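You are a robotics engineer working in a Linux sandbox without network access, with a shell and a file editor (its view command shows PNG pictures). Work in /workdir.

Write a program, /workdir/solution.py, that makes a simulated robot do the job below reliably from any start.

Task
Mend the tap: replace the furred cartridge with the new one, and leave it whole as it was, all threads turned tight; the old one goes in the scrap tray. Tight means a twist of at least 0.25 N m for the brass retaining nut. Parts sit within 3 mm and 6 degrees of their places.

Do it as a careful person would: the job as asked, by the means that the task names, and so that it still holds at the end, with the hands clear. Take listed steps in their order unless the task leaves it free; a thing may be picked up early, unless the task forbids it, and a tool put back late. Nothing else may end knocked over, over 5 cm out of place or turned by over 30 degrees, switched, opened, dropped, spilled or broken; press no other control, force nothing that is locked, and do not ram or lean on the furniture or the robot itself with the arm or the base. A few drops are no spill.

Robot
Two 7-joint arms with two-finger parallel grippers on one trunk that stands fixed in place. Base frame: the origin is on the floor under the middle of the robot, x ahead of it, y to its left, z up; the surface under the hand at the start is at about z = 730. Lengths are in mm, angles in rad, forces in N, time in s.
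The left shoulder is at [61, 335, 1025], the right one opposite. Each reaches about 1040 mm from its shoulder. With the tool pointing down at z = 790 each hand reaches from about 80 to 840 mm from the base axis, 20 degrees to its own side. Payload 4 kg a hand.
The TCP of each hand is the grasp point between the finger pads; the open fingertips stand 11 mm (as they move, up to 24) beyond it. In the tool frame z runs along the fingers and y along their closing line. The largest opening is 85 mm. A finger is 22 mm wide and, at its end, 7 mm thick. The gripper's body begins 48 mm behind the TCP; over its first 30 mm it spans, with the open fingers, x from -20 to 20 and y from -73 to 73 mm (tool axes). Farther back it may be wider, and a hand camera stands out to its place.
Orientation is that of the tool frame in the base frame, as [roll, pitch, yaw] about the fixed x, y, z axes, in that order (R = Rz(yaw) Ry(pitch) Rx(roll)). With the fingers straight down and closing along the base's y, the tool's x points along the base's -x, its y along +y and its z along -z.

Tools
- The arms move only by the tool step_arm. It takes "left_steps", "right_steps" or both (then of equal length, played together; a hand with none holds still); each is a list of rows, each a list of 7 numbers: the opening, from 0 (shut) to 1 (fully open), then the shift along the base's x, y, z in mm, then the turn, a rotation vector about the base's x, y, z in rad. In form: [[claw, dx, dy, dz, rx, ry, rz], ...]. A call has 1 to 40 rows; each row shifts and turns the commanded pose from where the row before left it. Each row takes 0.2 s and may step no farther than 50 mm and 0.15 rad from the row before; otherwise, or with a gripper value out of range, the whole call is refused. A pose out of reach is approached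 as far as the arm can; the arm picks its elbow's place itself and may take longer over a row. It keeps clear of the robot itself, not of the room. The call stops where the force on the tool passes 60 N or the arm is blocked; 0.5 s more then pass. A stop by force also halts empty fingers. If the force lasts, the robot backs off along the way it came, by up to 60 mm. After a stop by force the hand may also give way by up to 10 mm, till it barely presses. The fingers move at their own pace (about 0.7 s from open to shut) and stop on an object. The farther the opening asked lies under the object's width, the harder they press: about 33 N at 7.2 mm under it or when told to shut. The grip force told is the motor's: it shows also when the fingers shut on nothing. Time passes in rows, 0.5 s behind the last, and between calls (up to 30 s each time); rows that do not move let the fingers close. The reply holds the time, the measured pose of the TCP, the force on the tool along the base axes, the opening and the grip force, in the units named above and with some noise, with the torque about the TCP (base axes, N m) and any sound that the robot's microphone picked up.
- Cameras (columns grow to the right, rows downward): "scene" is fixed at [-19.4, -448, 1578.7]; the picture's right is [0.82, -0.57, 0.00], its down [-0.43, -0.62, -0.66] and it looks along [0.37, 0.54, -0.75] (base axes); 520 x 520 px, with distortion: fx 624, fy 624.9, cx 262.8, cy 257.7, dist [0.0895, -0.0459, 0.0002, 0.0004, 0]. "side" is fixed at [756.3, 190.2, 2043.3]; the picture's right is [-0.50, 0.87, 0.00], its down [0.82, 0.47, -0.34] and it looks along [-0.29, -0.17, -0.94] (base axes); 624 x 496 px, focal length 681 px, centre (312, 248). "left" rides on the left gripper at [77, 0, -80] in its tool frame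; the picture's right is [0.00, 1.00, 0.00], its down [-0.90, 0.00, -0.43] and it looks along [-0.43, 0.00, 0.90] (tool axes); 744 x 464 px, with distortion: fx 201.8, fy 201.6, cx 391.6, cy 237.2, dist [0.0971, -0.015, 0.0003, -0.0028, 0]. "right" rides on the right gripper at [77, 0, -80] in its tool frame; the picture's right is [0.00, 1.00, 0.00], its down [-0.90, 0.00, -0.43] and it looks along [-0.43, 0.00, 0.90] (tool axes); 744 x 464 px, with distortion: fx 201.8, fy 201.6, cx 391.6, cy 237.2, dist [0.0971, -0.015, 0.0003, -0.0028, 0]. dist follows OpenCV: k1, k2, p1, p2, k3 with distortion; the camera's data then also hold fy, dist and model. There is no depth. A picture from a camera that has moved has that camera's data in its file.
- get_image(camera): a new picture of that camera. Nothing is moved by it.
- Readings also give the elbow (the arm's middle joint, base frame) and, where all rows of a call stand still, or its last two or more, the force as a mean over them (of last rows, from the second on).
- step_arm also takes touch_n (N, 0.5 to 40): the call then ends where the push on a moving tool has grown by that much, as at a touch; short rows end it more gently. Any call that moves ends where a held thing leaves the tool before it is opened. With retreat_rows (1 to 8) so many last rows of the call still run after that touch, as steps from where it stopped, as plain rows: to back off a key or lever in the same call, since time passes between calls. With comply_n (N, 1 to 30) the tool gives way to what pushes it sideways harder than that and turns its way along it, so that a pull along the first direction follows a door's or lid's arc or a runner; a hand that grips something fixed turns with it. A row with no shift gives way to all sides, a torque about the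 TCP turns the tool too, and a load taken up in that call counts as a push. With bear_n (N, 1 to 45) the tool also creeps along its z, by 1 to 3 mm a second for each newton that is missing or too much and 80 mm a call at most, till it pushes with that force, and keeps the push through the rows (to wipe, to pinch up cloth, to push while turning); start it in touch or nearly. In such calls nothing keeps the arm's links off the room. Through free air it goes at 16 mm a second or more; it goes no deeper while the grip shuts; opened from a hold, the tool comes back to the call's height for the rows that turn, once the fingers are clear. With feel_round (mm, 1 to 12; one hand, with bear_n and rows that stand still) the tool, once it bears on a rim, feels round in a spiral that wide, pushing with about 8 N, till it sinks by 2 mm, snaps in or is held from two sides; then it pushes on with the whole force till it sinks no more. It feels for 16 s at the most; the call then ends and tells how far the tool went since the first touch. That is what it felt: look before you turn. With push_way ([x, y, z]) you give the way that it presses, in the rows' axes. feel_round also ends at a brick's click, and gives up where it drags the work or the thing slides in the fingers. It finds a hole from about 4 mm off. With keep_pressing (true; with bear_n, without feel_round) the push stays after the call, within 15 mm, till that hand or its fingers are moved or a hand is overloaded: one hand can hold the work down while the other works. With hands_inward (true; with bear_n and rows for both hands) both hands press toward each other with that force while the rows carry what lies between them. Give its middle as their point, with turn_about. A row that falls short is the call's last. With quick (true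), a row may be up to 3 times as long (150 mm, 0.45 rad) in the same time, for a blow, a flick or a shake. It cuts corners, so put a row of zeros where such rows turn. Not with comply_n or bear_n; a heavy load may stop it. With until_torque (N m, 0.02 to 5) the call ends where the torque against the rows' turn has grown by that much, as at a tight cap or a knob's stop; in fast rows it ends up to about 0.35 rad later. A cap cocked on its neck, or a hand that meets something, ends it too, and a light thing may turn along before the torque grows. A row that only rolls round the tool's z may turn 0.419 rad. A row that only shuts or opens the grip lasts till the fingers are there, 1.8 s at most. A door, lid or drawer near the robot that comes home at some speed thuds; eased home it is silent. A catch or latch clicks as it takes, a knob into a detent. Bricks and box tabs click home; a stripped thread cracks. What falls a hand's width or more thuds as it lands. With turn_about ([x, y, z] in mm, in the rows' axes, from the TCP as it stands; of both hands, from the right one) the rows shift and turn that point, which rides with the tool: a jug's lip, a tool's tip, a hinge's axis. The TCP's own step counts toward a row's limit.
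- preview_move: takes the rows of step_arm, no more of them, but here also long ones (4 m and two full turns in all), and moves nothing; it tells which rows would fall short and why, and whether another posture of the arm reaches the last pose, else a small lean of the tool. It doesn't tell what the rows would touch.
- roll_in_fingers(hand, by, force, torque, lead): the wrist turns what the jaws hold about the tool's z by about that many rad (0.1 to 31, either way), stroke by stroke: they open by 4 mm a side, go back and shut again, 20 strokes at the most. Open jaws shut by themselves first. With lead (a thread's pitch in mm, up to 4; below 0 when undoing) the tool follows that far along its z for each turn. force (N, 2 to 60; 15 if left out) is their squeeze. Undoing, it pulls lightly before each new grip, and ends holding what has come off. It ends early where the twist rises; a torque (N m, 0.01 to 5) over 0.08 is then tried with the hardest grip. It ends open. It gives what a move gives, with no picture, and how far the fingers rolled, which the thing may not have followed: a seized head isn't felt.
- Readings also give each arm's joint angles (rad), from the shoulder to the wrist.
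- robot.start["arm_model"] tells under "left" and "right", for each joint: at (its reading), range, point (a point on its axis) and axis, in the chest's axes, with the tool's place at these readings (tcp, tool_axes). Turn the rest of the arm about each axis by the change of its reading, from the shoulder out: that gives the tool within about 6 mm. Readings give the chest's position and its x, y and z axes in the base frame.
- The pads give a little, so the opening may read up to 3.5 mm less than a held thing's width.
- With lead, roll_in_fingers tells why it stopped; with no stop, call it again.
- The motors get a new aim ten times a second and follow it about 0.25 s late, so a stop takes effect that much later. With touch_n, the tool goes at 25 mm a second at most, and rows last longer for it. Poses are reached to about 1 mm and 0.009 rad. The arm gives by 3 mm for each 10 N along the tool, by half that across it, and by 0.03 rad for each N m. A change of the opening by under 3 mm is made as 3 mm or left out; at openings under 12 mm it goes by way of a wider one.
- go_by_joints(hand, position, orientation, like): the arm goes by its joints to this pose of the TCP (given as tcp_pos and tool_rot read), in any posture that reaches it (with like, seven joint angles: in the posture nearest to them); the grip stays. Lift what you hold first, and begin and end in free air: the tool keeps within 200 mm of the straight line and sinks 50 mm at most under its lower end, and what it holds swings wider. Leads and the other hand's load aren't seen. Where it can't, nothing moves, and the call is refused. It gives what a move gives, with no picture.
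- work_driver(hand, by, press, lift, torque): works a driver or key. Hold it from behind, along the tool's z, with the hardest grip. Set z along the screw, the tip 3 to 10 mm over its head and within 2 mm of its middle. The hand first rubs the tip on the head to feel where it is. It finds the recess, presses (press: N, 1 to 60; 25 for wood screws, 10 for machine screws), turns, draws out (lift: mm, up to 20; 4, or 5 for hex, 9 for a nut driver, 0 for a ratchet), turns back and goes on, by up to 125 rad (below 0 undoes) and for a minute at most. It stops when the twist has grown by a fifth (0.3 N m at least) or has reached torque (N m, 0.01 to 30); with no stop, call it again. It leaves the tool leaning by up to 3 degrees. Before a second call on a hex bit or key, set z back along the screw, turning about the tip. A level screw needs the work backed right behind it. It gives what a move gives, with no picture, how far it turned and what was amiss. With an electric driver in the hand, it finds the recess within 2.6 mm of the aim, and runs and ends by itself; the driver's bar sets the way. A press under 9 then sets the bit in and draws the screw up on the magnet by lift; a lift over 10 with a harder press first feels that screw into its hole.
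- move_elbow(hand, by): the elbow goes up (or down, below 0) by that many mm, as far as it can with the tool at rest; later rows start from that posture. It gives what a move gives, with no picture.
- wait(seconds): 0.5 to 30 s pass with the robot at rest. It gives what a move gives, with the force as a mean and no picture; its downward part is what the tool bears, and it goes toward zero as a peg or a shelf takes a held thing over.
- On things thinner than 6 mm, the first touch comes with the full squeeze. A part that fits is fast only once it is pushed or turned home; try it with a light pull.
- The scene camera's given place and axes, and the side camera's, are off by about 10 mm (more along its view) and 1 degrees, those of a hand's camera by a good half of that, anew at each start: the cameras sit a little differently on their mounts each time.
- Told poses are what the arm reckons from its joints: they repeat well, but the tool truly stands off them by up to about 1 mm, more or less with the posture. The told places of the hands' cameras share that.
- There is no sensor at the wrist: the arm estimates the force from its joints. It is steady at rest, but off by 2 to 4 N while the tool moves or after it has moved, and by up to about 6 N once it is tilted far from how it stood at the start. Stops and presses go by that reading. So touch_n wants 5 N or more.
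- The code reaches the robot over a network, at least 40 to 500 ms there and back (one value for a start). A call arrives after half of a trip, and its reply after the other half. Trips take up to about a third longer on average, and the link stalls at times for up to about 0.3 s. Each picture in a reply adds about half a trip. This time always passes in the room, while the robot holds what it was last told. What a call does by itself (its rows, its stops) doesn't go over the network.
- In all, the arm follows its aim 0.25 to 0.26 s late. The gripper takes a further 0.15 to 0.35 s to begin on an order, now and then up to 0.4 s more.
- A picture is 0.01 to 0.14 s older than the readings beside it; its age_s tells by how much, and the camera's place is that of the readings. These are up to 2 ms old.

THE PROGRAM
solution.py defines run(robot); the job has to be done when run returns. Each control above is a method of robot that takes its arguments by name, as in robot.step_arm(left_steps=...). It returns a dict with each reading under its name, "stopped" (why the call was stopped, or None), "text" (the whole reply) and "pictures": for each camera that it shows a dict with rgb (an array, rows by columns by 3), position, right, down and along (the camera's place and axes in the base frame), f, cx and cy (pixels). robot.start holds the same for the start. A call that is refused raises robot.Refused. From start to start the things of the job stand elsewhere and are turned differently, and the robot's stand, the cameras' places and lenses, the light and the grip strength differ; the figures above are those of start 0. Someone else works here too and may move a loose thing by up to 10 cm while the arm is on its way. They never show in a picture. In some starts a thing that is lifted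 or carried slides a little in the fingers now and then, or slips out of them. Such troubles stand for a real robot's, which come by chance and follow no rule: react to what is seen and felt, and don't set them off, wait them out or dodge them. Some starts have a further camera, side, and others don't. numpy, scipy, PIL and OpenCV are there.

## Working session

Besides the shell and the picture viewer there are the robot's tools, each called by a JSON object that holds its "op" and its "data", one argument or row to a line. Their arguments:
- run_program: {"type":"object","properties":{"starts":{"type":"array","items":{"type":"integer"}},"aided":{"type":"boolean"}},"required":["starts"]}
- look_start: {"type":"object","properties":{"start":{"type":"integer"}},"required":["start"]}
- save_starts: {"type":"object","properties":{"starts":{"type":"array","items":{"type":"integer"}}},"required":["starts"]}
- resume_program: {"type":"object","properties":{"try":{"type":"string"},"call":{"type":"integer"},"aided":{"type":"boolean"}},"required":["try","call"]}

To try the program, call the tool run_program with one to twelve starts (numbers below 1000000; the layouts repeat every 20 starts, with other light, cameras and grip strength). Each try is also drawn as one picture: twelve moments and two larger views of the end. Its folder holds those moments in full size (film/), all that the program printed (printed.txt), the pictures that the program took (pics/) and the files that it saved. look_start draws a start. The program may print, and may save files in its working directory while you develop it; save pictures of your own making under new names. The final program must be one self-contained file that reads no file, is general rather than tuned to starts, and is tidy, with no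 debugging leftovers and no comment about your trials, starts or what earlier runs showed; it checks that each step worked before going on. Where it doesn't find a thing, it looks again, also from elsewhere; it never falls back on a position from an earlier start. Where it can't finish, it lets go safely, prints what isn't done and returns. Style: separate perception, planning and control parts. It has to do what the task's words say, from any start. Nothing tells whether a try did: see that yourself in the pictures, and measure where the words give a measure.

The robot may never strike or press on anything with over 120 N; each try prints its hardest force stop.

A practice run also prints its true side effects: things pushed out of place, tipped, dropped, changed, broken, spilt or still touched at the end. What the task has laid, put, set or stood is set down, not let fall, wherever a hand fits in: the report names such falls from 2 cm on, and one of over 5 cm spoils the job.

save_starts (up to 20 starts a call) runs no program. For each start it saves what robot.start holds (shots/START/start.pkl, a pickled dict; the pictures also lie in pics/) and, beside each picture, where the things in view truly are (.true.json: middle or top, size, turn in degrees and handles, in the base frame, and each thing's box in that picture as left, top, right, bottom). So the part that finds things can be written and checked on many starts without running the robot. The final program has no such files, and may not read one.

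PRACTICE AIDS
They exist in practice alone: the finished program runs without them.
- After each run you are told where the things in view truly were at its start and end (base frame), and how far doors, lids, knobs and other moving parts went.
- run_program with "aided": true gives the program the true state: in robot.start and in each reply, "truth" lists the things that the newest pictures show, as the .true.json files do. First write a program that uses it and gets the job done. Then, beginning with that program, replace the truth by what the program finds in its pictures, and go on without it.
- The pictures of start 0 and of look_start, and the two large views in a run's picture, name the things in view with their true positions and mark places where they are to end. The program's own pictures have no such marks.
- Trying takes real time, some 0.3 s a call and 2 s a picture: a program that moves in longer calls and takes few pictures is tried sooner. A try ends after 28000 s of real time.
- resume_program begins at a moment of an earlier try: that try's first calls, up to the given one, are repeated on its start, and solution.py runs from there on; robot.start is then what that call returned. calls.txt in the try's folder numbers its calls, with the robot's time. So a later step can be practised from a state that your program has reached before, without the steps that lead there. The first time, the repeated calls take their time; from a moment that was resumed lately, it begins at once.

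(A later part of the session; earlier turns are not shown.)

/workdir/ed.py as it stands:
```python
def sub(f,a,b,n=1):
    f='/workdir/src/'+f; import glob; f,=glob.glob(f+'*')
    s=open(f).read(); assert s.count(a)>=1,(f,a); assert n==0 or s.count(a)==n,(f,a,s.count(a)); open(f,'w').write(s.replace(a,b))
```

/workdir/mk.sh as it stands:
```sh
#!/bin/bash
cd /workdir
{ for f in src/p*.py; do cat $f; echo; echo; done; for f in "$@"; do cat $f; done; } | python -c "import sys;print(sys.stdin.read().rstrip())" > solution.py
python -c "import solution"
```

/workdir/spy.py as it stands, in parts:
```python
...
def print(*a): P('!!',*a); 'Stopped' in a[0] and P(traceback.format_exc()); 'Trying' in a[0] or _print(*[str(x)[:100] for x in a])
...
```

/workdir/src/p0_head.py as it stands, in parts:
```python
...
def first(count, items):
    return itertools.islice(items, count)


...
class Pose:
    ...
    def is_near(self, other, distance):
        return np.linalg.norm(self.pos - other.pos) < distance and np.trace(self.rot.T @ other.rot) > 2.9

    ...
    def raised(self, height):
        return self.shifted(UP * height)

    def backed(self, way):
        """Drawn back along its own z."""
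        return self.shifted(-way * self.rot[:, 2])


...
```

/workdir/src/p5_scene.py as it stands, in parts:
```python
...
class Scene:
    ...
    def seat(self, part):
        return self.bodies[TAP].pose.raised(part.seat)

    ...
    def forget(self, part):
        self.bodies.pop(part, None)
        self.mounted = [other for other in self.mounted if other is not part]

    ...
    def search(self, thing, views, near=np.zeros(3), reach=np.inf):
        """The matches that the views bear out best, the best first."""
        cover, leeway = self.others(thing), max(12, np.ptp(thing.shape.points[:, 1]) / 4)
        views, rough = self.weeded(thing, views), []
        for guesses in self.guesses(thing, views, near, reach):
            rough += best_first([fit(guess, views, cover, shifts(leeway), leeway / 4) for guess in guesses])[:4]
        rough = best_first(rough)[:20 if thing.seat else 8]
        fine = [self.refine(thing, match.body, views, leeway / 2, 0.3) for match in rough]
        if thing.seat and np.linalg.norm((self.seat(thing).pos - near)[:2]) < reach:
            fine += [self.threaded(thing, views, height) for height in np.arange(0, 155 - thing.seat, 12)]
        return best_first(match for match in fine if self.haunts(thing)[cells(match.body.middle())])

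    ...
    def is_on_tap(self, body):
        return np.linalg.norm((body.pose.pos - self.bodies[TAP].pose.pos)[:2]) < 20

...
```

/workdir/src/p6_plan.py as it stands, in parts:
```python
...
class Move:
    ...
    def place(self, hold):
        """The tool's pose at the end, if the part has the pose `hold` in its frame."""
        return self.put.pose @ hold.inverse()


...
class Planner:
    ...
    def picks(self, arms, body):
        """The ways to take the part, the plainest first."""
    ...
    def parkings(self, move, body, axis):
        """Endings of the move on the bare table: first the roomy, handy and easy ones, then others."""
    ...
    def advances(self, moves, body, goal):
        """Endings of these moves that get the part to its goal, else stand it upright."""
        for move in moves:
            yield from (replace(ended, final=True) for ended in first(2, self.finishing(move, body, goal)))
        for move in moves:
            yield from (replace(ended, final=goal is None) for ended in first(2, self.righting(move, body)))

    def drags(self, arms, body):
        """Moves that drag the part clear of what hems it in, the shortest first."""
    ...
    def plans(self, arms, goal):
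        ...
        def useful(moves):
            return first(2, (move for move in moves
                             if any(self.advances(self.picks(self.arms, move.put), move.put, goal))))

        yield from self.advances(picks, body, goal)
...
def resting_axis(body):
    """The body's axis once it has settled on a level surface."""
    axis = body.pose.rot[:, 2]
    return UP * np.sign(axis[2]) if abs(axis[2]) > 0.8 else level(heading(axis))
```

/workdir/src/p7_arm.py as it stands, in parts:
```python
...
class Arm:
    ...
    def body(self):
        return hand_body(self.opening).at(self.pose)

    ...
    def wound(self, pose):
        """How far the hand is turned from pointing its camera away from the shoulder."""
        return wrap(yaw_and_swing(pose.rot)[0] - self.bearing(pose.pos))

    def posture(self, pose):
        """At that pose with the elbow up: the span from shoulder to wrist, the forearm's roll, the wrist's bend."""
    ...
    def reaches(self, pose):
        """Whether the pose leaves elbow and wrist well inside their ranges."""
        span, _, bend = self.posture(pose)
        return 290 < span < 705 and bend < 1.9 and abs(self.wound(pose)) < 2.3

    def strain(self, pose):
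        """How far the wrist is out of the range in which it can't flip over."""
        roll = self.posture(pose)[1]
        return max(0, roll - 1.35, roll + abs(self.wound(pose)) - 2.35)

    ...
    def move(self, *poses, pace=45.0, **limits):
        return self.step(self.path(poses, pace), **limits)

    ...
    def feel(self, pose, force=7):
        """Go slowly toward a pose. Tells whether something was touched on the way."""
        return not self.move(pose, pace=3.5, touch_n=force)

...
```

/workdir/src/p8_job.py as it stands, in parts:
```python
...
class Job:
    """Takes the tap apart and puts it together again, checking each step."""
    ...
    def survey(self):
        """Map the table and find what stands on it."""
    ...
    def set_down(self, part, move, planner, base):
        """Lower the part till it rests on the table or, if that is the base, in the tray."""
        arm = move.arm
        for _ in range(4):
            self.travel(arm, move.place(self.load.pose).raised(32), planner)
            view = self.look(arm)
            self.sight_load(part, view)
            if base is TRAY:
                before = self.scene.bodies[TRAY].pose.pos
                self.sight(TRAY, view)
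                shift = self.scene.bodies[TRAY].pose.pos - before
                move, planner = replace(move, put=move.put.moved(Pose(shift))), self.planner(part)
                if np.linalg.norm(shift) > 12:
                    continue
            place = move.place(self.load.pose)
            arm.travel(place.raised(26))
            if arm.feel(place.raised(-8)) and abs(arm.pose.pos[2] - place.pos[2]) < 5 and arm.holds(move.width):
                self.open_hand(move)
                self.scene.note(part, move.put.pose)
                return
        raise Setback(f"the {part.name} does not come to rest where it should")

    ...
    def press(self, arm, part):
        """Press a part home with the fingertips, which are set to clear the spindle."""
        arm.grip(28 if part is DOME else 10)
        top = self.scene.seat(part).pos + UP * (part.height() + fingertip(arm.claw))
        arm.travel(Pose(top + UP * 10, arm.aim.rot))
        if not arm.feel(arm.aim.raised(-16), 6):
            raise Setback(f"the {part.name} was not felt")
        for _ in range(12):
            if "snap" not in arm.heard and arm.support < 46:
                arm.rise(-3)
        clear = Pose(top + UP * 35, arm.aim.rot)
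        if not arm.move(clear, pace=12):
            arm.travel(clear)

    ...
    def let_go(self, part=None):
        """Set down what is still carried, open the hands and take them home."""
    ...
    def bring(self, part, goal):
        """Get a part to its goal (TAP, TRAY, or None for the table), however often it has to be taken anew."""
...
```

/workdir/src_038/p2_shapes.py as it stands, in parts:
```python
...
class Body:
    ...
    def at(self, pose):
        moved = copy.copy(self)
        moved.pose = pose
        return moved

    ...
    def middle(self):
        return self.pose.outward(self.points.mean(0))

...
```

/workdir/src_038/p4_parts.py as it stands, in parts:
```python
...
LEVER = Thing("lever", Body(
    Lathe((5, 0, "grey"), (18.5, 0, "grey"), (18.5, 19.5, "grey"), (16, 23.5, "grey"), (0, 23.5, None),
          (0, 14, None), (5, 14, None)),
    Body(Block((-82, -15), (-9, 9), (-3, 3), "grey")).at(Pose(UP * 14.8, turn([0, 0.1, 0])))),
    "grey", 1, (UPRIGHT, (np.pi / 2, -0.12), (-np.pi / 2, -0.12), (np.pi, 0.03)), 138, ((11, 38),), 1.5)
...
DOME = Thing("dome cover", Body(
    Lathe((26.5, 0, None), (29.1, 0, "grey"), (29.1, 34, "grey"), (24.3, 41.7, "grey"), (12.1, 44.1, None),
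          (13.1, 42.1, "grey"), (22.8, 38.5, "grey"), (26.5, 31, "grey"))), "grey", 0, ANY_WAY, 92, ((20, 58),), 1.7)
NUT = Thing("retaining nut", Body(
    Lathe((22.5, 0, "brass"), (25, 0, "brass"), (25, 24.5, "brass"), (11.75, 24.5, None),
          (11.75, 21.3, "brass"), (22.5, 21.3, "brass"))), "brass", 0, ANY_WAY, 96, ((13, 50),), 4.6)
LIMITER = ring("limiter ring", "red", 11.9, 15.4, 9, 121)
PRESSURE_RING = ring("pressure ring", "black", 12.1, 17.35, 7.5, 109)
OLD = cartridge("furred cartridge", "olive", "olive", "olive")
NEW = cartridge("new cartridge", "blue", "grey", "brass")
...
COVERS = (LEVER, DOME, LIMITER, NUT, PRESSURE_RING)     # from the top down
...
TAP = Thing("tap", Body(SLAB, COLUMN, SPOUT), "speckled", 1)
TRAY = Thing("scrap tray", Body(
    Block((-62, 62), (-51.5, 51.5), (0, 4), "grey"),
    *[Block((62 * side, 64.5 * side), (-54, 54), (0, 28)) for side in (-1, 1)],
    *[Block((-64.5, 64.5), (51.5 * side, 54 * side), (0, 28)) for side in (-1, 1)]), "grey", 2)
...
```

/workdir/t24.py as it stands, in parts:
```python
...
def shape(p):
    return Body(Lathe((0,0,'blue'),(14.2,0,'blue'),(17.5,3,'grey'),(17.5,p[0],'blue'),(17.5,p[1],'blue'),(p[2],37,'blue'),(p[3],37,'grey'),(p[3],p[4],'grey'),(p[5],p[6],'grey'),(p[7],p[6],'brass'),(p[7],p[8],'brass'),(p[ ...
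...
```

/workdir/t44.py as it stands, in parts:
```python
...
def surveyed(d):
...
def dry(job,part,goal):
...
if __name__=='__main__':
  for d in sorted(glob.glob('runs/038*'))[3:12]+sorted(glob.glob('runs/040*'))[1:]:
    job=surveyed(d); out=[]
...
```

View /workdir/runs/047_start160/film.png

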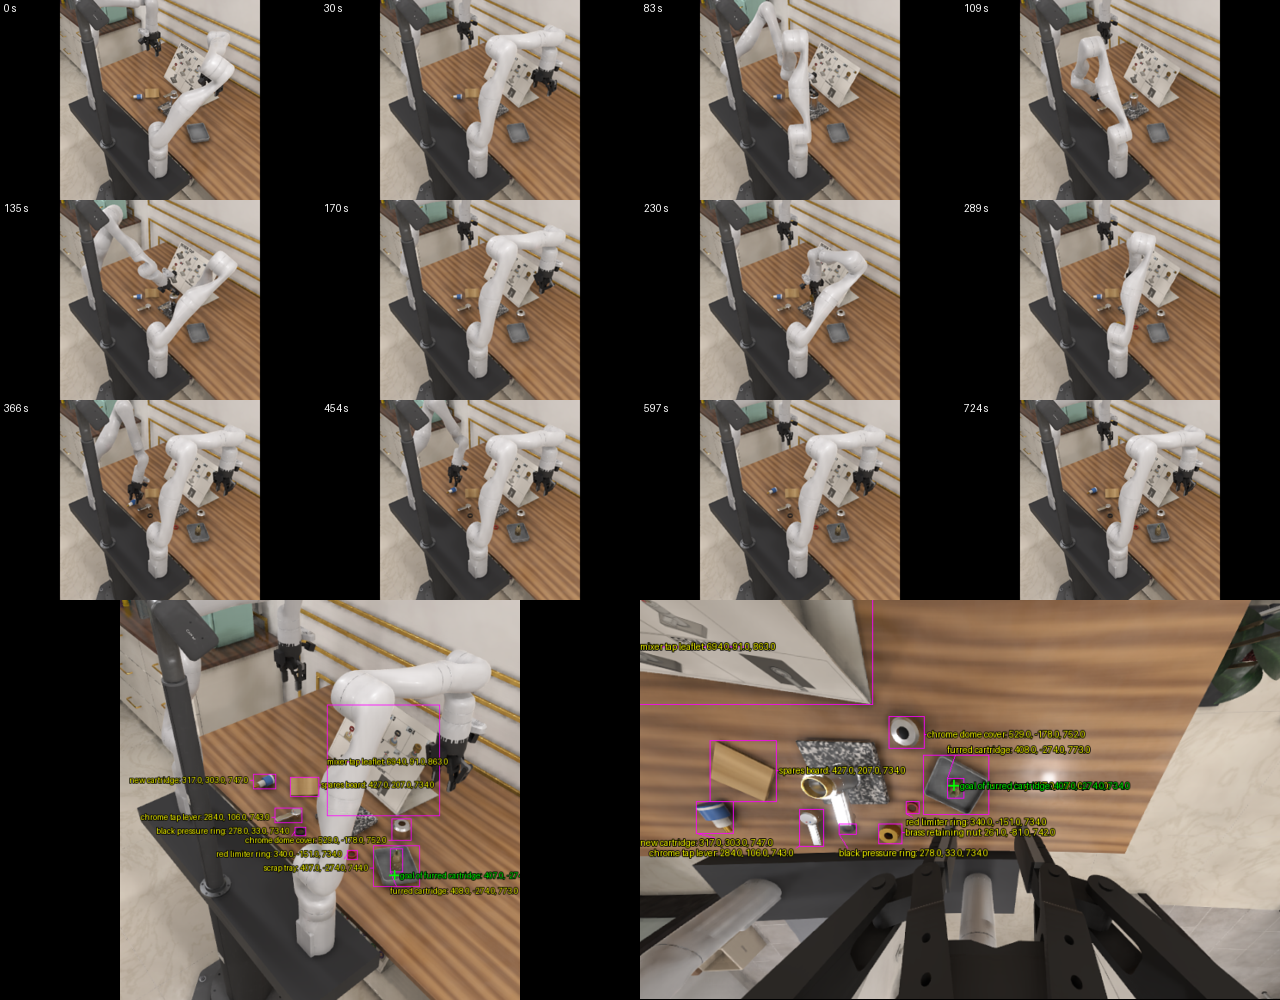

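```bash
cd /workdir && cp -r src src_047 && grep -n -A4 "def is_near" src/p0* && python - <<'E'
from ed import sub
sub('p7','''        """Whether the pose leaves elbow and wrist well inside their ranges."""
        span, _, bend = self.posture(pose)
        return 290 < span < 705 and bend < 1.9 and abs(self.wound(pose)) < 2.3
''','''        """Whether the pose leaves elbow and wrist well inside their ranges, and clear of the other arm at home."""
        span, _, bend = self.posture(pose)
        across = -self.side * pose.backed(self.WRIST).pos[1]
        return 290 < span < 705 and bend < 1.9 and abs(self.wound(pose)) < 2.3 and across < 190
''')
sub('p6','''            return first(2, (move for move in moves
                             if any(self.advances(self.picks(self.arms, move.put), move.put, goal))))
''','''            return first(2, (move for move in moves if not move.put.pose.is_near(body.pose, 25)
                             and any(self.advances(self.picks(self.arms, move.put), move.put, goal))))
''')
sub('p8','arm.feel(arm.aim.raised(-16), 6)','arm.feel(arm.aim.raised(-24), 6)')
sub('p8','arm.feel(place.raised(-8)) and','arm.feel(place.raised(-12)) and')
sub('p5','''        if thing.seat and np.linalg.norm((self.seat(thing).pos - near)[:2]) < reach:
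''','''        if thing.seat and np.linalg.norm((thing.shape.at(self.seat(thing)).middle() - near)[:2]) < reach:
''')
E
grep -n -A4 "def backed" src/p0*; ./mk.sh; cat > t47.py <<'E'
from t44 import *
for d in sorted(glob.glob('runs/047*'))+sorted(glob.glob('runs/040*'))[1:9]:
    job=surveyed(d); out=[]
    for p,g in [*[(p,None) for p in COVERS],(OLD,TRAY),*[(p,TAP) for p in(NEW,*COVERS[::-1])]]: out+=dry(job,p,g)
    print(d[-3:],np.round(job.scene.bodies[TAP].pose.pos[:2]),' | '.join(out).replace(' y0.0','').replace(' y-0.0',''),flush=True)
E
OMP_NUM_THREADS=1 timeout 570 python t47.py
```

```text
71:    def is_near(self, other, distance):
72-        return np.linalg.norm(self.pos - other.pos) < distance and np.trace(self.rot.T @ other.rot) > 2.9
73-
74-    def shifted(self, shift):
75-        return Pose(self.pos + shift, self.rot)
80:    def backed(self, way):
81-        """Drawn back along its own z."""
82-        return self.shifted(-way * self.rot[:, 2])
83-
84-
155 [531. -70.] levR>608,87 y-0.5 S0.0/0.0 | domL>546,-234 y-0.5 | limR>504,66 | retR>669,-198 | preR>426,-198 | furR>393,-336 | newL y-1.9>627,270 y1.0 | newL | preR | retR | limL | domR | levL y-0.5
156 [432. -72.] levR>335,78 y-0.5 S0.0/0.0 | domL>270,-159 | limR>456,-210 | retR>531,84 | preR>294,0 | furR>394,-323 | newL y-0.4>604,162 2s | newR>501,255 y-1.0 S0.1/0.4 | newL | preR | retL | limR | domL | levL y-0.5
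157 [580.  80.] levL>604,-87 | domR>435,177 | limL>579,219 | retL>684,246 | preL>504,237 | furR>486,-225 | newL | preL | retL | limL | domL | levR
158 [581. -24.] levR>592,114 | domR>684,171 | limR>582,-162 | retR>690,-162 | preR>504,-159 | furR>491,-337 | newL | preR | retR | limR | domL | levL
159 [481. -19.] levR>490,120 | domL>465,-183 | limR>378,-150 | retR>312,42 | preR>336,-81 | furR>465,-336 | newL | preR | retL | limR | domR | levL
160 [431. -19.] levR>313,105 | domL>546,-189 | limR>339,-150 | retR>255,-81 | preR>276,33 | furR>408,-272 | newL y-0.6>589,360 9s | newL>360,363 S1.7/0.0 | newL | preL | retR | limR | domR | levL
161 [581. -71.] levR>625,66 | domL>429,-165 | limR>582,-210 | retR>684,-225 | preR>480,60 | furR>531,-331 | newL | preL | retR | limR | domR | levL
162 [531. -71.] levR>608,-272 y-1.0 S0.0/0.0 | domL>387,-168 | limR>558,66 | retR>477,-243 | preR>408,81 | furR>506,-380 | newL | preL | retR | limL | domR | levR y-1.0
163 [580. -21.] levR>589,117 | domR>645,201 y0.5 | limR>579,-159 | retR>441,-156 | preR>603,-231 | furR>484,-317 | newL y0.9>678,318 y-1.0 | newL | preR | retR | limR | domL | levL
```

```bash
cd /workdir && ps aux | grep -c "[t]47.py"; diff -r src src_047 | head -40; ls view | grep scene_ | tr '\n' ' '
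```

```text
0
diff -r src/p5_scene.py src_047/p5_scene.py
153c153
<         if thing.seat and np.linalg.norm((thing.shape.at(self.seat(thing)).middle() - near)[:2]) < reach:
---
>         if thing.seat and np.linalg.norm((self.seat(thing).pos - near)[:2]) < reach:
diff -r src/p6_plan.py src_047/p6_plan.py
221,222c221,222
<             return first(2, (move for move in moves if not move.put.pose.is_near(body.pose, 25)
<                              and any(self.advances(self.picks(self.arms, move.put), move.put, goal))))
---
>             return first(2, (move for move in moves
>                              if any(self.advances(self.picks(self.arms, move.put), move.put, goal))))
diff -r src/p7_arm.py src_047/p7_arm.py
54c54
<         """Whether the pose leaves elbow and wrist well inside their ranges, and clear of the other arm at home."""
---
>         """Whether the pose leaves elbow and wrist well inside their ranges."""
56,57c56
<         across = -self.side * pose.backed(self.WRIST).pos[1]
<         return 290 < span < 705 and bend < 1.9 and abs(self.wound(pose)) < 2.3 and across < 190
---
>         return 290 < span < 705 and bend < 1.9 and abs(self.wound(pose)) < 2.3
diff -r src/p8_job.py src_047/p8_job.py
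293c293
<             if arm.feel(place.raised(-12)) and abs(arm.pose.pos[2] - place.pos[2]) < 5 and arm.holds(move.width):
---
>             if arm.feel(place.raised(-8)) and abs(arm.pose.pos[2] - place.pos[2]) < 5 and arm.holds(move.width):
359c359
<         if not arm.feel(arm.aim.raised(-24), 6):
---
>         if not arm.feel(arm.aim.raised(-16), 6):
scene_038_start135.pkl scene_038_start136.pkl scene_038_start137.pkl scene_038_start138.pkl scene_038_start139.pkl scene_038_start140.pkl scene_038_start141.pkl scene_038_start142.pkl scene_038_start143.pkl scene_040_start144.pkl scene_040_start145.pkl scene_040_start146.pkl scene_040_start147.pkl scene_040_start148.pkl scene_040_start149.pkl scene_040_start150.pkl scene_040_start151.pkl scene_040_start152.pkl scene_040_start153.pkl scene_040_start154.pkl scene_047_start155.pkl scene_047_start156.pkl scene_047_start157.pkl scene_047_start158.pkl scene_047_start159.pkl scene_047_start160.pkl scene_047_start161.pkl scene_047_start162.pkl scene_047_start163.pkl 
```

```bash
cd /workdir && python - <<'E'
from ed import sub
sub('p6','''        def useful(moves):
            return first(2, (move for move in moves if not move.put.pose.is_near(body.pose, 25)
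                             and any(self.advances(self.picks(self.arms, move.put), move.put, goal))))

        yield from self.advances(picks, body, goal)
        for move in picks[:6]:
            yield from useful(self.parkings(move, body, resting_axis(body)))
        if not self.scene.is_on_tap(body):
            yield from useful(self.drags(arms, body))
''','''        def is_useful(move):
            easy = [pick for pick in self.picks(self.arms, move.put) if pick.arm.strain(pick.pick) < 0.5]
            return not move.put.pose.is_near(body.pose, 25) and any(self.advances(easy, move.put, goal))

        yield from self.advances(picks, body, goal)
        for move in picks[:6]:
            yield from first(2, filter(is_useful, self.parkings(move, body, resting_axis(body))))
        if not self.scene.is_on_tap(body):
            yield from first(2, filter(is_useful, self.drags(arms, body)))
''')
E
./mk.sh; cat > t47.py <<'E'
from t44 import *
for f in sorted(glob.glob('view/scene_*')):
    d='runs/'+f[11:-4]
    if int(d[-3:])<143: continue
    job=surveyed(d); out=[]
    for p,g in [*[(p,None) for p in COVERS],(OLD,TRAY),*[(p,TAP) for p in(NEW,*COVERS[::-1])]]: out+=dry(job,p,g)
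    print(d[-3:],' | '.join(o for o in out if o[:3]=='new' or ' S' in o or 'NONE' in o).replace(' y0.0','').replace(' y-0.0',''),len(out),flush=True)
E
OMP_NUM_THREADS=1 timeout 500 python t47.py
```

```text
143 newL y0.9>666,318 y-1.0 | newL 13
144 domR>477,21 y-0.5 S0.0/0.0 | newL>597,48 | newR 13
145 levR>404,75 y-0.5 S0.0/0.0 | newL y0.2>439,333 9s | newL>627,147 y1.0 | newL 14
146 furR>307,-334 y-2.1 S0.0/0.1 | newL 12
147 newL 12
148 levL>653,-212 y-0.5 S0.0/0.0 | newL 12
149 newL 12
150 newL 12
151 newL>396,219 | newL 13
152 newL 12
153 newL 12
154 newL 12
155 levR>608,87 y-0.5 S0.0/0.0 | newL y-1.9>627,270 y1.0 | newL 13
156 levR>335,78 y-0.5 S0.0/0.0 | newL y-0.4>604,162 | newR>501,255 y-1.0 S0.1/0.4 | newL 14
157 newL 12
158 newL 12
159 newL 12
160 newL y-0.6>402,329 y-1.0 26s | newL y-1.0>390,363 S0.1/0.0 | newL 14
161 newL 12
162 levR>608,-272 y-1.0 S0.0/0.0 | newL 12
163 newL y0.9>678,318 y-1.0 | newL 13
```

```bash
cd /workdir && grep -n "!!" runs/047_start159/out.txt | head -3; grep -B3 -A6 "lever was not felt" runs/047_start159/out.txt | head -12 | cut -c1-170; cat cfg.py; grep "^  #4[0-3][0-9] " runs/047_start159/out.txt | cut -c1-100 | sed -n 10,30p
```

```text
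487:!! Trying again: the lever was not felt
890:!! Stopped: the lever is not to be found. Not done: fit the lever, check the tray.
  #418 t699 advance/mount/press l [482.3, -19.1, 949.2] F [-1.1, -0.9, -1.8] Tz -0.01 op 9.9   
  #419 t700 advance/mount/press l [481.5, -19.7, 928.9] F [-1.5, -1.5, 1.8] Tz -0.13 op 9.9   
  #420 t701 advance/mount/press l [481.2, -19.9, 916.9] F [-1.4, 1.2, 6.4] Tz -0.1 op 9.9   
!! Trying again: the lever was not felt
  #421 t703 let_go l [481.2, -19.9, 916.9] F [-1.2, 0.3, 0.4] Tz -0.09 op 25.2   
  #423 t705 let_go l [480.5, -19.4, 968.0] F [-0.2, -0.9, -0.4] Tz -0.06 op 25.2   
  #424 t709 let_go/send_home l [480.7, 334.7, 1080.2] F [-1.6, -0.3, 0.1] Tz -0.03 op 25.2   
  #425 t710 let_go/send_home l [480.6, 334.7, 1080.3] F [-1.5, -0.7, -0.3] Tz 0.0 op 25.2   
  #426 t715 advance/find/look_at/travel r [481.9, -20.1, 979.2] F [0.3, -0.6, 1.2] Tz 0.04 op 85.3   
  #427 pic54 advance/find/look_at/look/picture

MOUNTED=[NEW]; LOOSE=[(PRESSURE_RING,(342,-190))]; STEPS=[(PRESSURE_RING,TAP)]
PARKED=[(DOME,(505,45,730)),(LEVER,(526,-259,730)),(LIMITER,(412,-259,730)),(NUT,(313,-48,730)),(OLD,(501,-425,734))]
  #409 t687 advance/mount/insert l [482.5, -19.4, 920.5] F [-2.0, 0.5, -0.5] Tz -0.06 op 37.9   
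  #410 t688 advance/mount/insert l [481.8, -19.0, 911.1] F [-1.3, -1.1, 0.3] Tz 0.0 op 37.9   
  #411 t689 advance/mount/insert l [481.8, -19.3, 911.3] F [-1.3, -0.9, -0.3] Tz 0.12 op 37.9   
  #412 t690 advance/mount/insert l [482.2, -19.1, 912.0] F [-1.5, -0.2, -0.3] Tz 0.1 op 37.9   
  #413 t692 advance/mount/insert l [482.1, -19.3, 899.5] F [0.1, -1.3, 0.1] Tz -0.05 op 37.9   
  #414 t693 advance/mount/insert l [482.3, -19.2, 894.5] F [-0.2, -0.6, 1.6] Tz 0.02 op 37.9 : the f
  #415 t695 advance/mount/insert l [482.4, -19.3, 894.5] F [-0.3, -1.2, 0.9] Tz 0.08 op 37.9 : the f
  #416 t696 advance/mount/open_hand l [482.3, -19.3, 894.4] F [-0.2, -1.6, 0.6] Tz 0.09 op 58.0   
  #417 t697 advance/mount/open_hand l [482.6, -19.1, 949.5] F [-1.0, -1.0, -2.1] Tz -0.04 op 58.0   
  #418 t699 advance/mount/press l [482.3, -19.1, 949.2] F [-1.1, -0.9, -1.8] Tz -0.01 op 9.9   
  #419 t700 advance/mount/press l [481.5, -19.7, 928.9] F [-1.5, -1.5, 1.8] Tz -0.13 op 9.9   
  #420 t701 advance/mount/press l [481.2, -19.9, 916.9] F [-1.4, 1.2, 6.4] Tz -0.1 op 9.9   
  #421 t703 let_go l [481.2, -19.9, 916.9] F [-1.2, 0.3, 0.4] Tz -0.09 op 25.2   
  #423 t705 let_go l [480.5, -19.4, 968.0] F [-0.2, -0.9, -0.4] Tz -0.06 op 25.2   
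  #424 t709 let_go/send_home l [480.7, 334.7, 1080.2] F [-1.6, -0.3, 0.1] Tz -0.03 op 25.2   
  #425 t710 let_go/send_home l [480.6, 334.7, 1080.3] F [-1.5, -0.7, -0.3] Tz 0.0 op 25.2   
  #426 t715 advance/find/look_at/travel r [481.9, -20.1, 979.2] F [0.3, -0.6, 1.2] Tz 0.04 op 85.3  
  #427 pic54 advance/find/look_at/look/picture
  #428 t748 advance/find/look_at/travel r [464.8, -54.6, 983.0] F [0.4, -0.6, -0.1] Tz 0.11 op 85.3 
  #429 pic55 advance/find/look_at/look/picture
  #430 t752 advance/find/look_at/send_home r [480.0, -335.5, 1080.5] F [-0.6, -1.0, 0.3] Tz 0.16 op 
```

```bash
cd /workdir && cat > res2.py <<'E'

def _run(robot):
    job=Job(robot); S=job.scene; S.mounted=[NEW,PRESSURE_RING,NUT,LIMITER,DOME,LEVER]
    spot=S.spot; S.spot=lambda th,v: True if th is NEW else spot(th,v)
    job.survey(); S.forget(LEVER); job.missing[LEVER]=S.seat(LEVER).pos
    try:
        job.bring(LEVER,TAP); print('done')
    except (Lost,Setback) as e: print(f'Stopped {e}')
    job.let_go()
E
./mk.sh spy.py res2.py
```

```text
(no output)
```

{"op": "resume_program", "data": {
  "try": "047_start159",
  "call": 425,
  "aided": true
}}

```text
start 159: the program ran to its end; ended at 982 s after 113 calls; force stops 0; side effects: none; picture: runs/048_start159/film.png
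truly, at the start (base frame, mm): new cartridge middle [455.0, 315.0, 777.0], turned -128.0 degrees; chrome dome cover middle [481.0, -20.0, 845.0], turned -90.0 degrees; chrome tap lever middle [450.0, -20.0, 881.0], turned -90.0 degrees; scrap tray top [464.0, -338.0, 734.0], turned -87.0 degrees; scrap tray middle [464.0, -338.0, 744.0], turned -87.0 degrees; mixer tap body middle [465.0, -20.0, 783.0], turned -90.0 degrees; spares board middle [486.0, 294.0, 734.0], turned -109.0 degrees; mixer tap leaflet middle [737.0, -1.0, 863.0], turned -94.0 degrees
truly, at the end (base frame, mm): new cartridge middle [481.0, -20.0, 841.0], turned -128.0 degrees; chrome dome cover middle [481.0, -19.0, 845.0], turned -103.0 degrees; chrome tap lever middle [449.0, -18.0, 881.0], turned -92.0 degrees; furred cartridge middle [464.0, -338.0, 773.0], turned -90.0 degrees; scrap tray top [464.0, -338.0, 734.0], turned -87.0 degrees; scrap tray middle [464.0, -338.0, 744.0], turned -87.0 degrees; spares board middle [486.0, 294.0, 734.0], turned -109.0 degrees
done
```

```bash
cd /workdir && ./mk.sh spy.py
```

```text
(no output)
```

{"op": "run_program", "data": {
  "starts": [167,168,169,170,171,172,173,174,178,179,180,181],
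  "aided": true
}}

```text
start 167: the program ran to its end; ended at 770 s after 426 calls; force stops 0; side effects: none; picture: runs/049_start167/film.png
truly, at the start (base frame, mm): new cartridge middle [374.0, 402.0, 777.0], turned -66.0 degrees; chrome dome cover middle [481.0, 80.0, 845.0], turned -90.0 degrees; chrome tap lever middle [450.0, 80.0, 881.0], turned -90.0 degrees; scrap tray top [387.0, -233.0, 734.0], turned -97.0 degrees; mixer tap body middle [465.0, 80.0, 783.0], turned -90.0 degrees; scrap tray middle [387.0, -233.0, 744.0], turned -97.0 degrees; spares board middle [406.0, 396.0, 734.0], turned -100.0 degrees
truly, at the end (base frame, mm): new cartridge middle [482.0, 80.0, 841.0], turned -60.0 degrees; red limiter ring middle [481.0, 80.0, 855.0], turned -90.0 degrees; chrome dome cover middle [481.0, 80.0, 845.0], turned -90.0 degrees; chrome tap lever middle [450.0, 80.0, 881.0], turned -91.0 degrees; furred cartridge middle [388.0, -233.0, 773.0], turned -90.0 degrees; scrap tray top [387.0, -233.0, 734.0], turned -97.0 degrees; spares board middle [406.0, 396.0, 734.0], turned -100.0 degrees; scrap tray middle [387.0, -233.0, 744.0], turned -97.0 degrees; mixer tap body middle [465.0, 80.0, 783.0], turned -90.0 degrees; mixer tap leaflet middle [781.0, 145.0, 863.0], turned -100.0 degrees
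The tap is mended.

start 168: the program ran to its end; ended at 748 s after 439 calls; force stops 0; side effects: none; picture: runs/049_start168/film.png
truly, at the start (base frame, mm): new cartridge middle [576.0, 320.0, 769.0], turned -19.0 degrees; chrome dome cover middle [531.0, 80.0, 845.0], turned -90.0 degrees; chrome tap lever middle [500.0, 80.0, 881.0], turned -90.0 degrees; scrap tray top [465.0, -201.0, 734.0], turned -54.0 degrees; scrap tray middle [465.0, -201.0, 744.0], turned -54.0 degrees; mixer tap body middle [515.0, 80.0, 783.0], turned -90.0 degrees; spares board middle [455.0, 322.0, 734.0], turned -63.0 degrees; mixer tap leaflet middle [792.0, 38.0, 863.0], turned -99.0 degrees
truly, at the end (base frame, mm): new cartridge middle [531.0, 80.0, 841.0], turned -20.0 degrees; red limiter ring middle [531.0, 80.0, 855.0], turned -90.0 degrees; chrome dome cover middle [531.0, 80.0, 845.0], turned -91.0 degrees; chrome tap lever middle [499.0, 80.0, 881.0], turned -90.0 degrees; furred cartridge middle [466.0, -200.0, 773.0], turned -90.0 degrees; scrap tray top [465.0, -201.0, 734.0], turned -54.0 degrees; spares board middle [455.0, 322.0, 734.0], turned -63.0 degrees; scrap tray middle [465.0, -201.0, 744.0], turned -54.0 degrees; mixer tap body middle [515.0, 80.0, 783.0], turned -90.0 degrees
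The tap is mended.

start 169: the program ran to its end; ended at 707 s after 419 calls; force stops 0; side effects: none; picture: runs/049_start169/film.png
truly, at the start (base frame, mm): new cartridge middle [373.0, 127.0, 769.0], turned -105.0 degrees; chrome dome cover middle [531.0, -120.0, 845.0], turned -90.0 degrees; chrome tap lever middle [500.0, -120.0, 881.0], turned -90.0 degrees; scrap tray top [549.0, -430.0, 734.0], turned -100.0 degrees; scrap tray middle [549.0, -430.0, 744.0], turned -100.0 degrees; spares board middle [513.0, 153.0, 734.0], turned -68.0 degrees; mixer tap body middle [515.0, -120.0, 783.0], turned -90.0 degrees; mixer tap leaflet middle [778.0, -19.0, 863.0], turned -93.0 degrees
truly, at the end (base frame, mm): new cartridge middle [531.0, -119.0, 841.0], turned -105.0 degrees; red limiter ring middle [530.0, -119.0, 855.0], turned -92.0 degrees; brass retaining nut middle [530.0, -119.0, 838.0], turned -115.0 degrees; chrome dome cover middle [530.0, -119.0, 845.0], turned -120.0 degrees; chrome tap lever middle [499.0, -119.0, 881.0], turned -89.0 degrees; furred cartridge middle [550.0, -430.0, 773.0], turned -89.0 degrees; scrap tray top [549.0, -430.0, 734.0], turned -100.0 degrees; scrap tray middle [549.0, -430.0, 744.0], turned -100.0 degrees; mixer tap body middle [514.0, -119.0, 783.0], turned -89.0 degrees; spares board middle [513.0, 153.0, 734.0], turned -68.0 degrees
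The tap is mended.

start 170: the program ran to its end; ended at 716 s after 453 calls; force stops 0; side effects: none; picture: runs/049_start170/film.png
truly, at the start (base frame, mm): new cartridge middle [417.0, 271.0, 777.0], turned 142.0 degrees; chrome dome cover middle [581.0, -20.0, 845.0], turned -90.0 degrees; chrome tap lever middle [550.0, -20.0, 881.0], turned -90.0 degrees; scrap tray top [609.0, -295.0, 734.0], turned -89.0 degrees; spares board middle [478.0, 246.0, 734.0], turned -69.0 degrees; mixer tap body middle [565.0, -20.0, 783.0], turned -90.0 degrees; scrap tray middle [609.0, -295.0, 744.0], turned -89.0 degrees
truly, at the end (base frame, mm): new cartridge middle [580.0, -20.0, 841.0], turned 143.0 degrees; chrome dome cover middle [581.0, -20.0, 845.0], turned -90.0 degrees; chrome tap lever middle [549.0, -21.0, 881.0], turned -89.0 degrees; furred cartridge middle [609.0, -295.0, 773.0], turned -82.0 degrees; scrap tray top [609.0, -295.0, 734.0], turned -89.0 degrees; spares board middle [478.0, 246.0, 734.0], turned -69.0 degrees; scrap tray middle [609.0, -295.0, 744.0], turned -89.0 degrees
The tap is mended.

start 171: the program ran to its end; ended at 830 s after 486 calls; force stops 0; side effects: none; picture: runs/049_start171/film.png
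truly, at the start (base frame, mm): new cartridge middle [308.0, 319.0, 769.0], turned -158.0 degrees; chrome dome cover middle [481.0, -20.0, 845.0], turned -90.0 degrees; chrome tap lever middle [450.0, -20.0, 881.0], turned -90.0 degrees; scrap tray top [337.0, -271.0, 734.0], turned -76.0 degrees; mixer tap leaflet middle [734.0, -117.0, 863.0], turned -83.0 degrees; spares board middle [509.0, 208.0, 734.0], turned -91.0 degrees; scrap tray middle [337.0, -271.0, 744.0], turned -76.0 degrees; mixer tap body middle [465.0, -20.0, 783.0], turned -90.0 degrees
truly, at the end (base frame, mm): chrome dome cover middle [480.0, -20.0, 845.0], turned -90.0 degrees; chrome tap lever middle [449.0, -20.0, 881.0], turned -89.0 degrees; furred cartridge middle [338.0, -271.0, 773.0], turned -89.0 degrees; scrap tray top [337.0, -271.0, 734.0], turned -76.0 degrees; spares board middle [509.0, 208.0, 734.0], turned -91.0 degrees; scrap tray middle [337.0, -271.0, 744.0], turned -76.0 degrees; mixer tap leaflet middle [734.0, -117.0, 863.0], turned -83.0 degrees; mixer tap body middle [464.0, -20.0, 783.0], turned -89.0 degrees
The tap is mended.

start 172: the program ran to its end; ended at 759 s after 428 calls; force stops 0; side effects: none; picture: runs/049_start172/film.png
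truly, at the start (base frame, mm): new cartridge middle [667.0, 298.0, 769.0], turned 144.0 degrees; chrome dome cover middle [631.0, 30.0, 845.0], turned -90.0 degrees; chrome tap lever middle [600.0, 30.0, 881.0], turned -90.0 degrees; scrap tray top [542.0, -301.0, 734.0], turned -91.0 degrees; scrap tray middle [542.0, -301.0, 744.0], turned -91.0 degrees; spares board middle [479.0, 292.0, 734.0], turned -87.0 degrees; mixer tap body middle [615.0, 30.0, 783.0], turned -90.0 degrees
truly, at the end (base frame, mm): new cartridge middle [631.0, 30.0, 841.0], turned 144.0 degrees; chrome dome cover middle [631.0, 30.0, 845.0], turned -90.0 degrees; chrome tap lever middle [600.0, 31.0, 881.0], turned -90.0 degrees; furred cartridge middle [546.0, -298.0, 773.0], turned -90.0 degrees; scrap tray top [542.0, -301.0, 734.0], turned -91.0 degrees; spares board middle [479.0, 292.0, 734.0], turned -87.0 degrees; scrap tray middle [542.0, -301.0, 744.0], turned -91.0 degrees
The tap is mended.

start 173: the program ran to its end; ended at 809 s after 461 calls; force stops 0; side effects: none; picture: runs/049_start173/film.png
truly, at the start (base frame, mm): new cartridge middle [534.0, 270.0, 769.0], turned 174.0 degrees; chrome dome cover middle [481.0, -120.0, 845.0], turned -90.0 degrees; chrome tap lever middle [450.0, -120.0, 881.0], turned -90.0 degrees; scrap tray top [439.0, -395.0, 734.0], turned -100.0 degrees; spares board middle [410.0, 215.0, 734.0], turned -57.0 degrees; mixer tap body middle [465.0, -120.0, 783.0], turned -90.0 degrees; scrap tray middle [439.0, -395.0, 744.0], turned -100.0 degrees; mixer tap leaflet middle [775.0, -188.0, 863.0], turned -99.0 degrees
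truly, at the end (base frame, mm): new cartridge middle [482.0, -120.0, 841.0], turned 173.0 degrees; chrome dome cover middle [481.0, -120.0, 845.0], turned -91.0 degrees; chrome tap lever middle [450.0, -120.0, 881.0], turned -90.0 degrees; furred cartridge middle [439.0, -395.0, 773.0], turned -90.0 degrees; scrap tray top [439.0, -395.0, 734.0], turned -100.0 degrees; scrap tray middle [439.0, -395.0, 744.0], turned -100.0 degrees; spares board middle [410.0, 215.0, 734.0], turned -57.0 degrees; mixer tap body middle [465.0, -120.0, 783.0], turned -90.0 degrees; mixer tap leaflet middle [775.0, -188.0, 863.0], turned -99.0 degrees
The tap is mended.

start 174: the program ran to its end; ended at 728 s after 428 calls; force stops 0; side effects: none; picture: runs/049_start174/film.png
truly, at the start (base frame, mm): new cartridge middle [381.0, 110.0, 777.0], turned -8.0 degrees; chrome dome cover middle [481.0, -120.0, 845.0], turned -90.0 degrees; chrome tap lever middle [450.0, -120.0, 881.0], turned -90.0 degrees; scrap tray top [501.0, -426.0, 734.0], turned -83.0 degrees; scrap tray middle [501.0, -426.0, 744.0], turned -83.0 degrees; mixer tap body middle [465.0, -120.0, 783.0], turned -90.0 degrees; mixer tap leaflet middle [763.0, -134.0, 863.0], turned -93.0 degrees; spares board middle [400.0, 140.0, 734.0], turned -116.0 degrees
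truly, at the end (base frame, mm): new cartridge middle [482.0, -120.0, 841.0], turned -9.0 degrees; red limiter ring middle [481.0, -120.0, 855.0], turned -90.0 degrees; brass retaining nut middle [481.0, -120.0, 838.0], turned -156.0 degrees; chrome dome cover middle [481.0, -120.0, 845.0], turned -121.0 degrees; chrome tap lever middle [450.0, -120.0, 881.0], turned -90.0 degrees; furred cartridge middle [500.0, -426.0, 773.0], turned -90.0 degrees; scrap tray top [501.0, -426.0, 734.0], turned -83.0 degrees; scrap tray middle [501.0, -426.0, 744.0], turned -83.0 degrees; mixer tap body middle [465.0, -120.0, 783.0], turned -90.0 degrees; spares board middle [400.0, 140.0, 734.0], turned -116.0 degrees; mixer tap leaflet middle [763.0, -134.0, 863.0], turned -93.0 degrees
The tap is mended.

start 178: the program ran to its end; ended at 864 s after 466 calls; force stops 0; side effects: none; picture: runs/049_start178/film.png
truly, at the start (base frame, mm): new cartridge middle [628.0, 307.0, 769.0], turned -9.0 degrees; chrome dome cover middle [581.0, -20.0, 845.0], turned -90.0 degrees; chrome tap lever middle [550.0, -20.0, 881.0], turned -90.0 degrees; scrap tray top [490.0, -342.0, 734.0], turned -83.0 degrees; spares board middle [478.0, 224.0, 734.0], turned -76.0 degrees; mixer tap body middle [565.0, -20.0, 783.0], turned -90.0 degrees; scrap tray middle [490.0, -342.0, 744.0], turned -83.0 degrees
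truly, at the end (base frame, mm): new cartridge middle [581.0, -19.0, 841.0], turned -10.0 degrees; chrome dome cover middle [580.0, -20.0, 845.0], turned -88.0 degrees; chrome tap lever middle [549.0, -20.0, 881.0], turned -89.0 degrees; furred cartridge middle [491.0, -342.0, 773.0], turned -89.0 degrees; scrap tray top [490.0, -342.0, 734.0], turned -83.0 degrees; scrap tray middle [490.0, -342.0, 744.0], turned -83.0 degrees; spares board middle [478.0, 224.0, 734.0], turned -76.0 degrees
The tap is mended.

start 179: the program ran to its end; ended at 848 s after 487 calls; force stops 0; side effects: none; picture: runs/049_start179/film.png
truly, at the start (base frame, mm): new cartridge middle [455.0, 315.0, 777.0], turned -128.0 degrees; chrome dome cover middle [481.0, -20.0, 845.0], turned -90.0 degrees; chrome tap lever middle [450.0, -20.0, 881.0], turned -90.0 degrees; scrap tray top [464.0, -338.0, 734.0], turned -87.0 degrees; mixer tap body middle [465.0, -20.0, 783.0], turned -90.0 degrees; scrap tray middle [464.0, -338.0, 744.0], turned -87.0 degrees; spares board middle [486.0, 294.0, 734.0], turned -109.0 degrees; mixer tap leaflet middle [737.0, -1.0, 863.0], turned -94.0 degrees
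truly, at the end (base frame, mm): new cartridge middle [483.0, -18.0, 841.0], turned -127.0 degrees; chrome dome cover middle [482.0, -19.0, 845.0], turned -90.0 degrees; chrome tap lever middle [451.0, -19.0, 881.0], turned -90.0 degrees; furred cartridge middle [464.0, -338.0, 773.0], turned -89.0 degrees; scrap tray top [464.0, -338.0, 734.0], turned -87.0 degrees; scrap tray middle [464.0, -338.0, 744.0], turned -87.0 degrees; spares board middle [486.0, 294.0, 734.0], turned -109.0 degrees
The tap is mended.

start 180: the program ran to its end; ended at 932 s after 462 calls; force stops 0; side effects: none; picture: runs/049_start180/film.png
truly, at the start (base frame, mm): new cartridge middle [309.0, 232.0, 747.0], turned 56.0 degrees; chrome dome cover middle [431.0, -20.0, 845.0], turned -90.0 degrees; chrome tap lever middle [400.0, -20.0, 881.0], turned -90.0 degrees; scrap tray top [407.0, -274.0, 734.0], turned -119.0 degrees; scrap tray middle [407.0, -274.0, 744.0], turned -119.0 degrees; spares board middle [427.0, 207.0, 734.0], turned -126.0 degrees; mixer tap body middle [415.0, -20.0, 783.0], turned -90.0 degrees; mixer tap leaflet middle [694.0, 91.0, 863.0], turned -95.0 degrees
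truly, at the end (base frame, mm): new cartridge middle [432.0, -20.0, 841.0], turned 169.0 degrees; chrome dome cover middle [431.0, -20.0, 845.0], turned -89.0 degrees; chrome tap lever middle [400.0, -20.0, 881.0], turned -90.0 degrees; furred cartridge middle [408.0, -274.0, 773.0], turned -90.0 degrees; scrap tray top [407.0, -274.0, 734.0], turned -119.0 degrees; scrap tray middle [407.0, -274.0, 744.0], turned -119.0 degrees; spares board middle [427.0, 207.0, 734.0], turned -126.0 degrees; mixer tap leaflet middle [694.0, 91.0, 863.0], turned -95.0 degrees
The tap is mended.

start 181: the program ran to its end; ended at 1006 s after 667 calls; force stops 0; side effects: none; picture: runs/049_start181/film.png
truly, at the start (base frame, mm): new cartridge middle [552.0, 160.0, 769.0], turned -35.0 degrees; chrome dome cover middle [581.0, -70.0, 845.0], turned -90.0 degrees; chrome tap lever middle [550.0, -70.0, 881.0], turned -90.0 degrees; scrap tray top [530.0, -333.0, 734.0], turned -127.0 degrees; scrap tray middle [530.0, -333.0, 744.0], turned -127.0 degrees; mixer tap body middle [565.0, -70.0, 783.0], turned -90.0 degrees; spares board middle [592.0, 263.0, 734.0], turned -128.0 degrees
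truly, at the end (base frame, mm): new cartridge middle [582.0, -69.0, 841.0], turned -46.0 degrees; chrome dome cover middle [581.0, -70.0, 845.0], turned -89.0 degrees; chrome tap lever middle [550.0, -70.0, 881.0], turned -90.0 degrees; furred cartridge middle [530.0, -332.0, 773.0], turned -89.0 degrees; scrap tray top [530.0, -333.0, 734.0], turned -127.0 degrees; scrap tray middle [530.0, -333.0, 744.0], turned -127.0 degrees; spares board middle [592.0, 263.0, 734.0], turned -128.0 degrees; mixer tap body middle [566.0, -70.0, 783.0], turned -90.0 degrees
The tap is mended.
```

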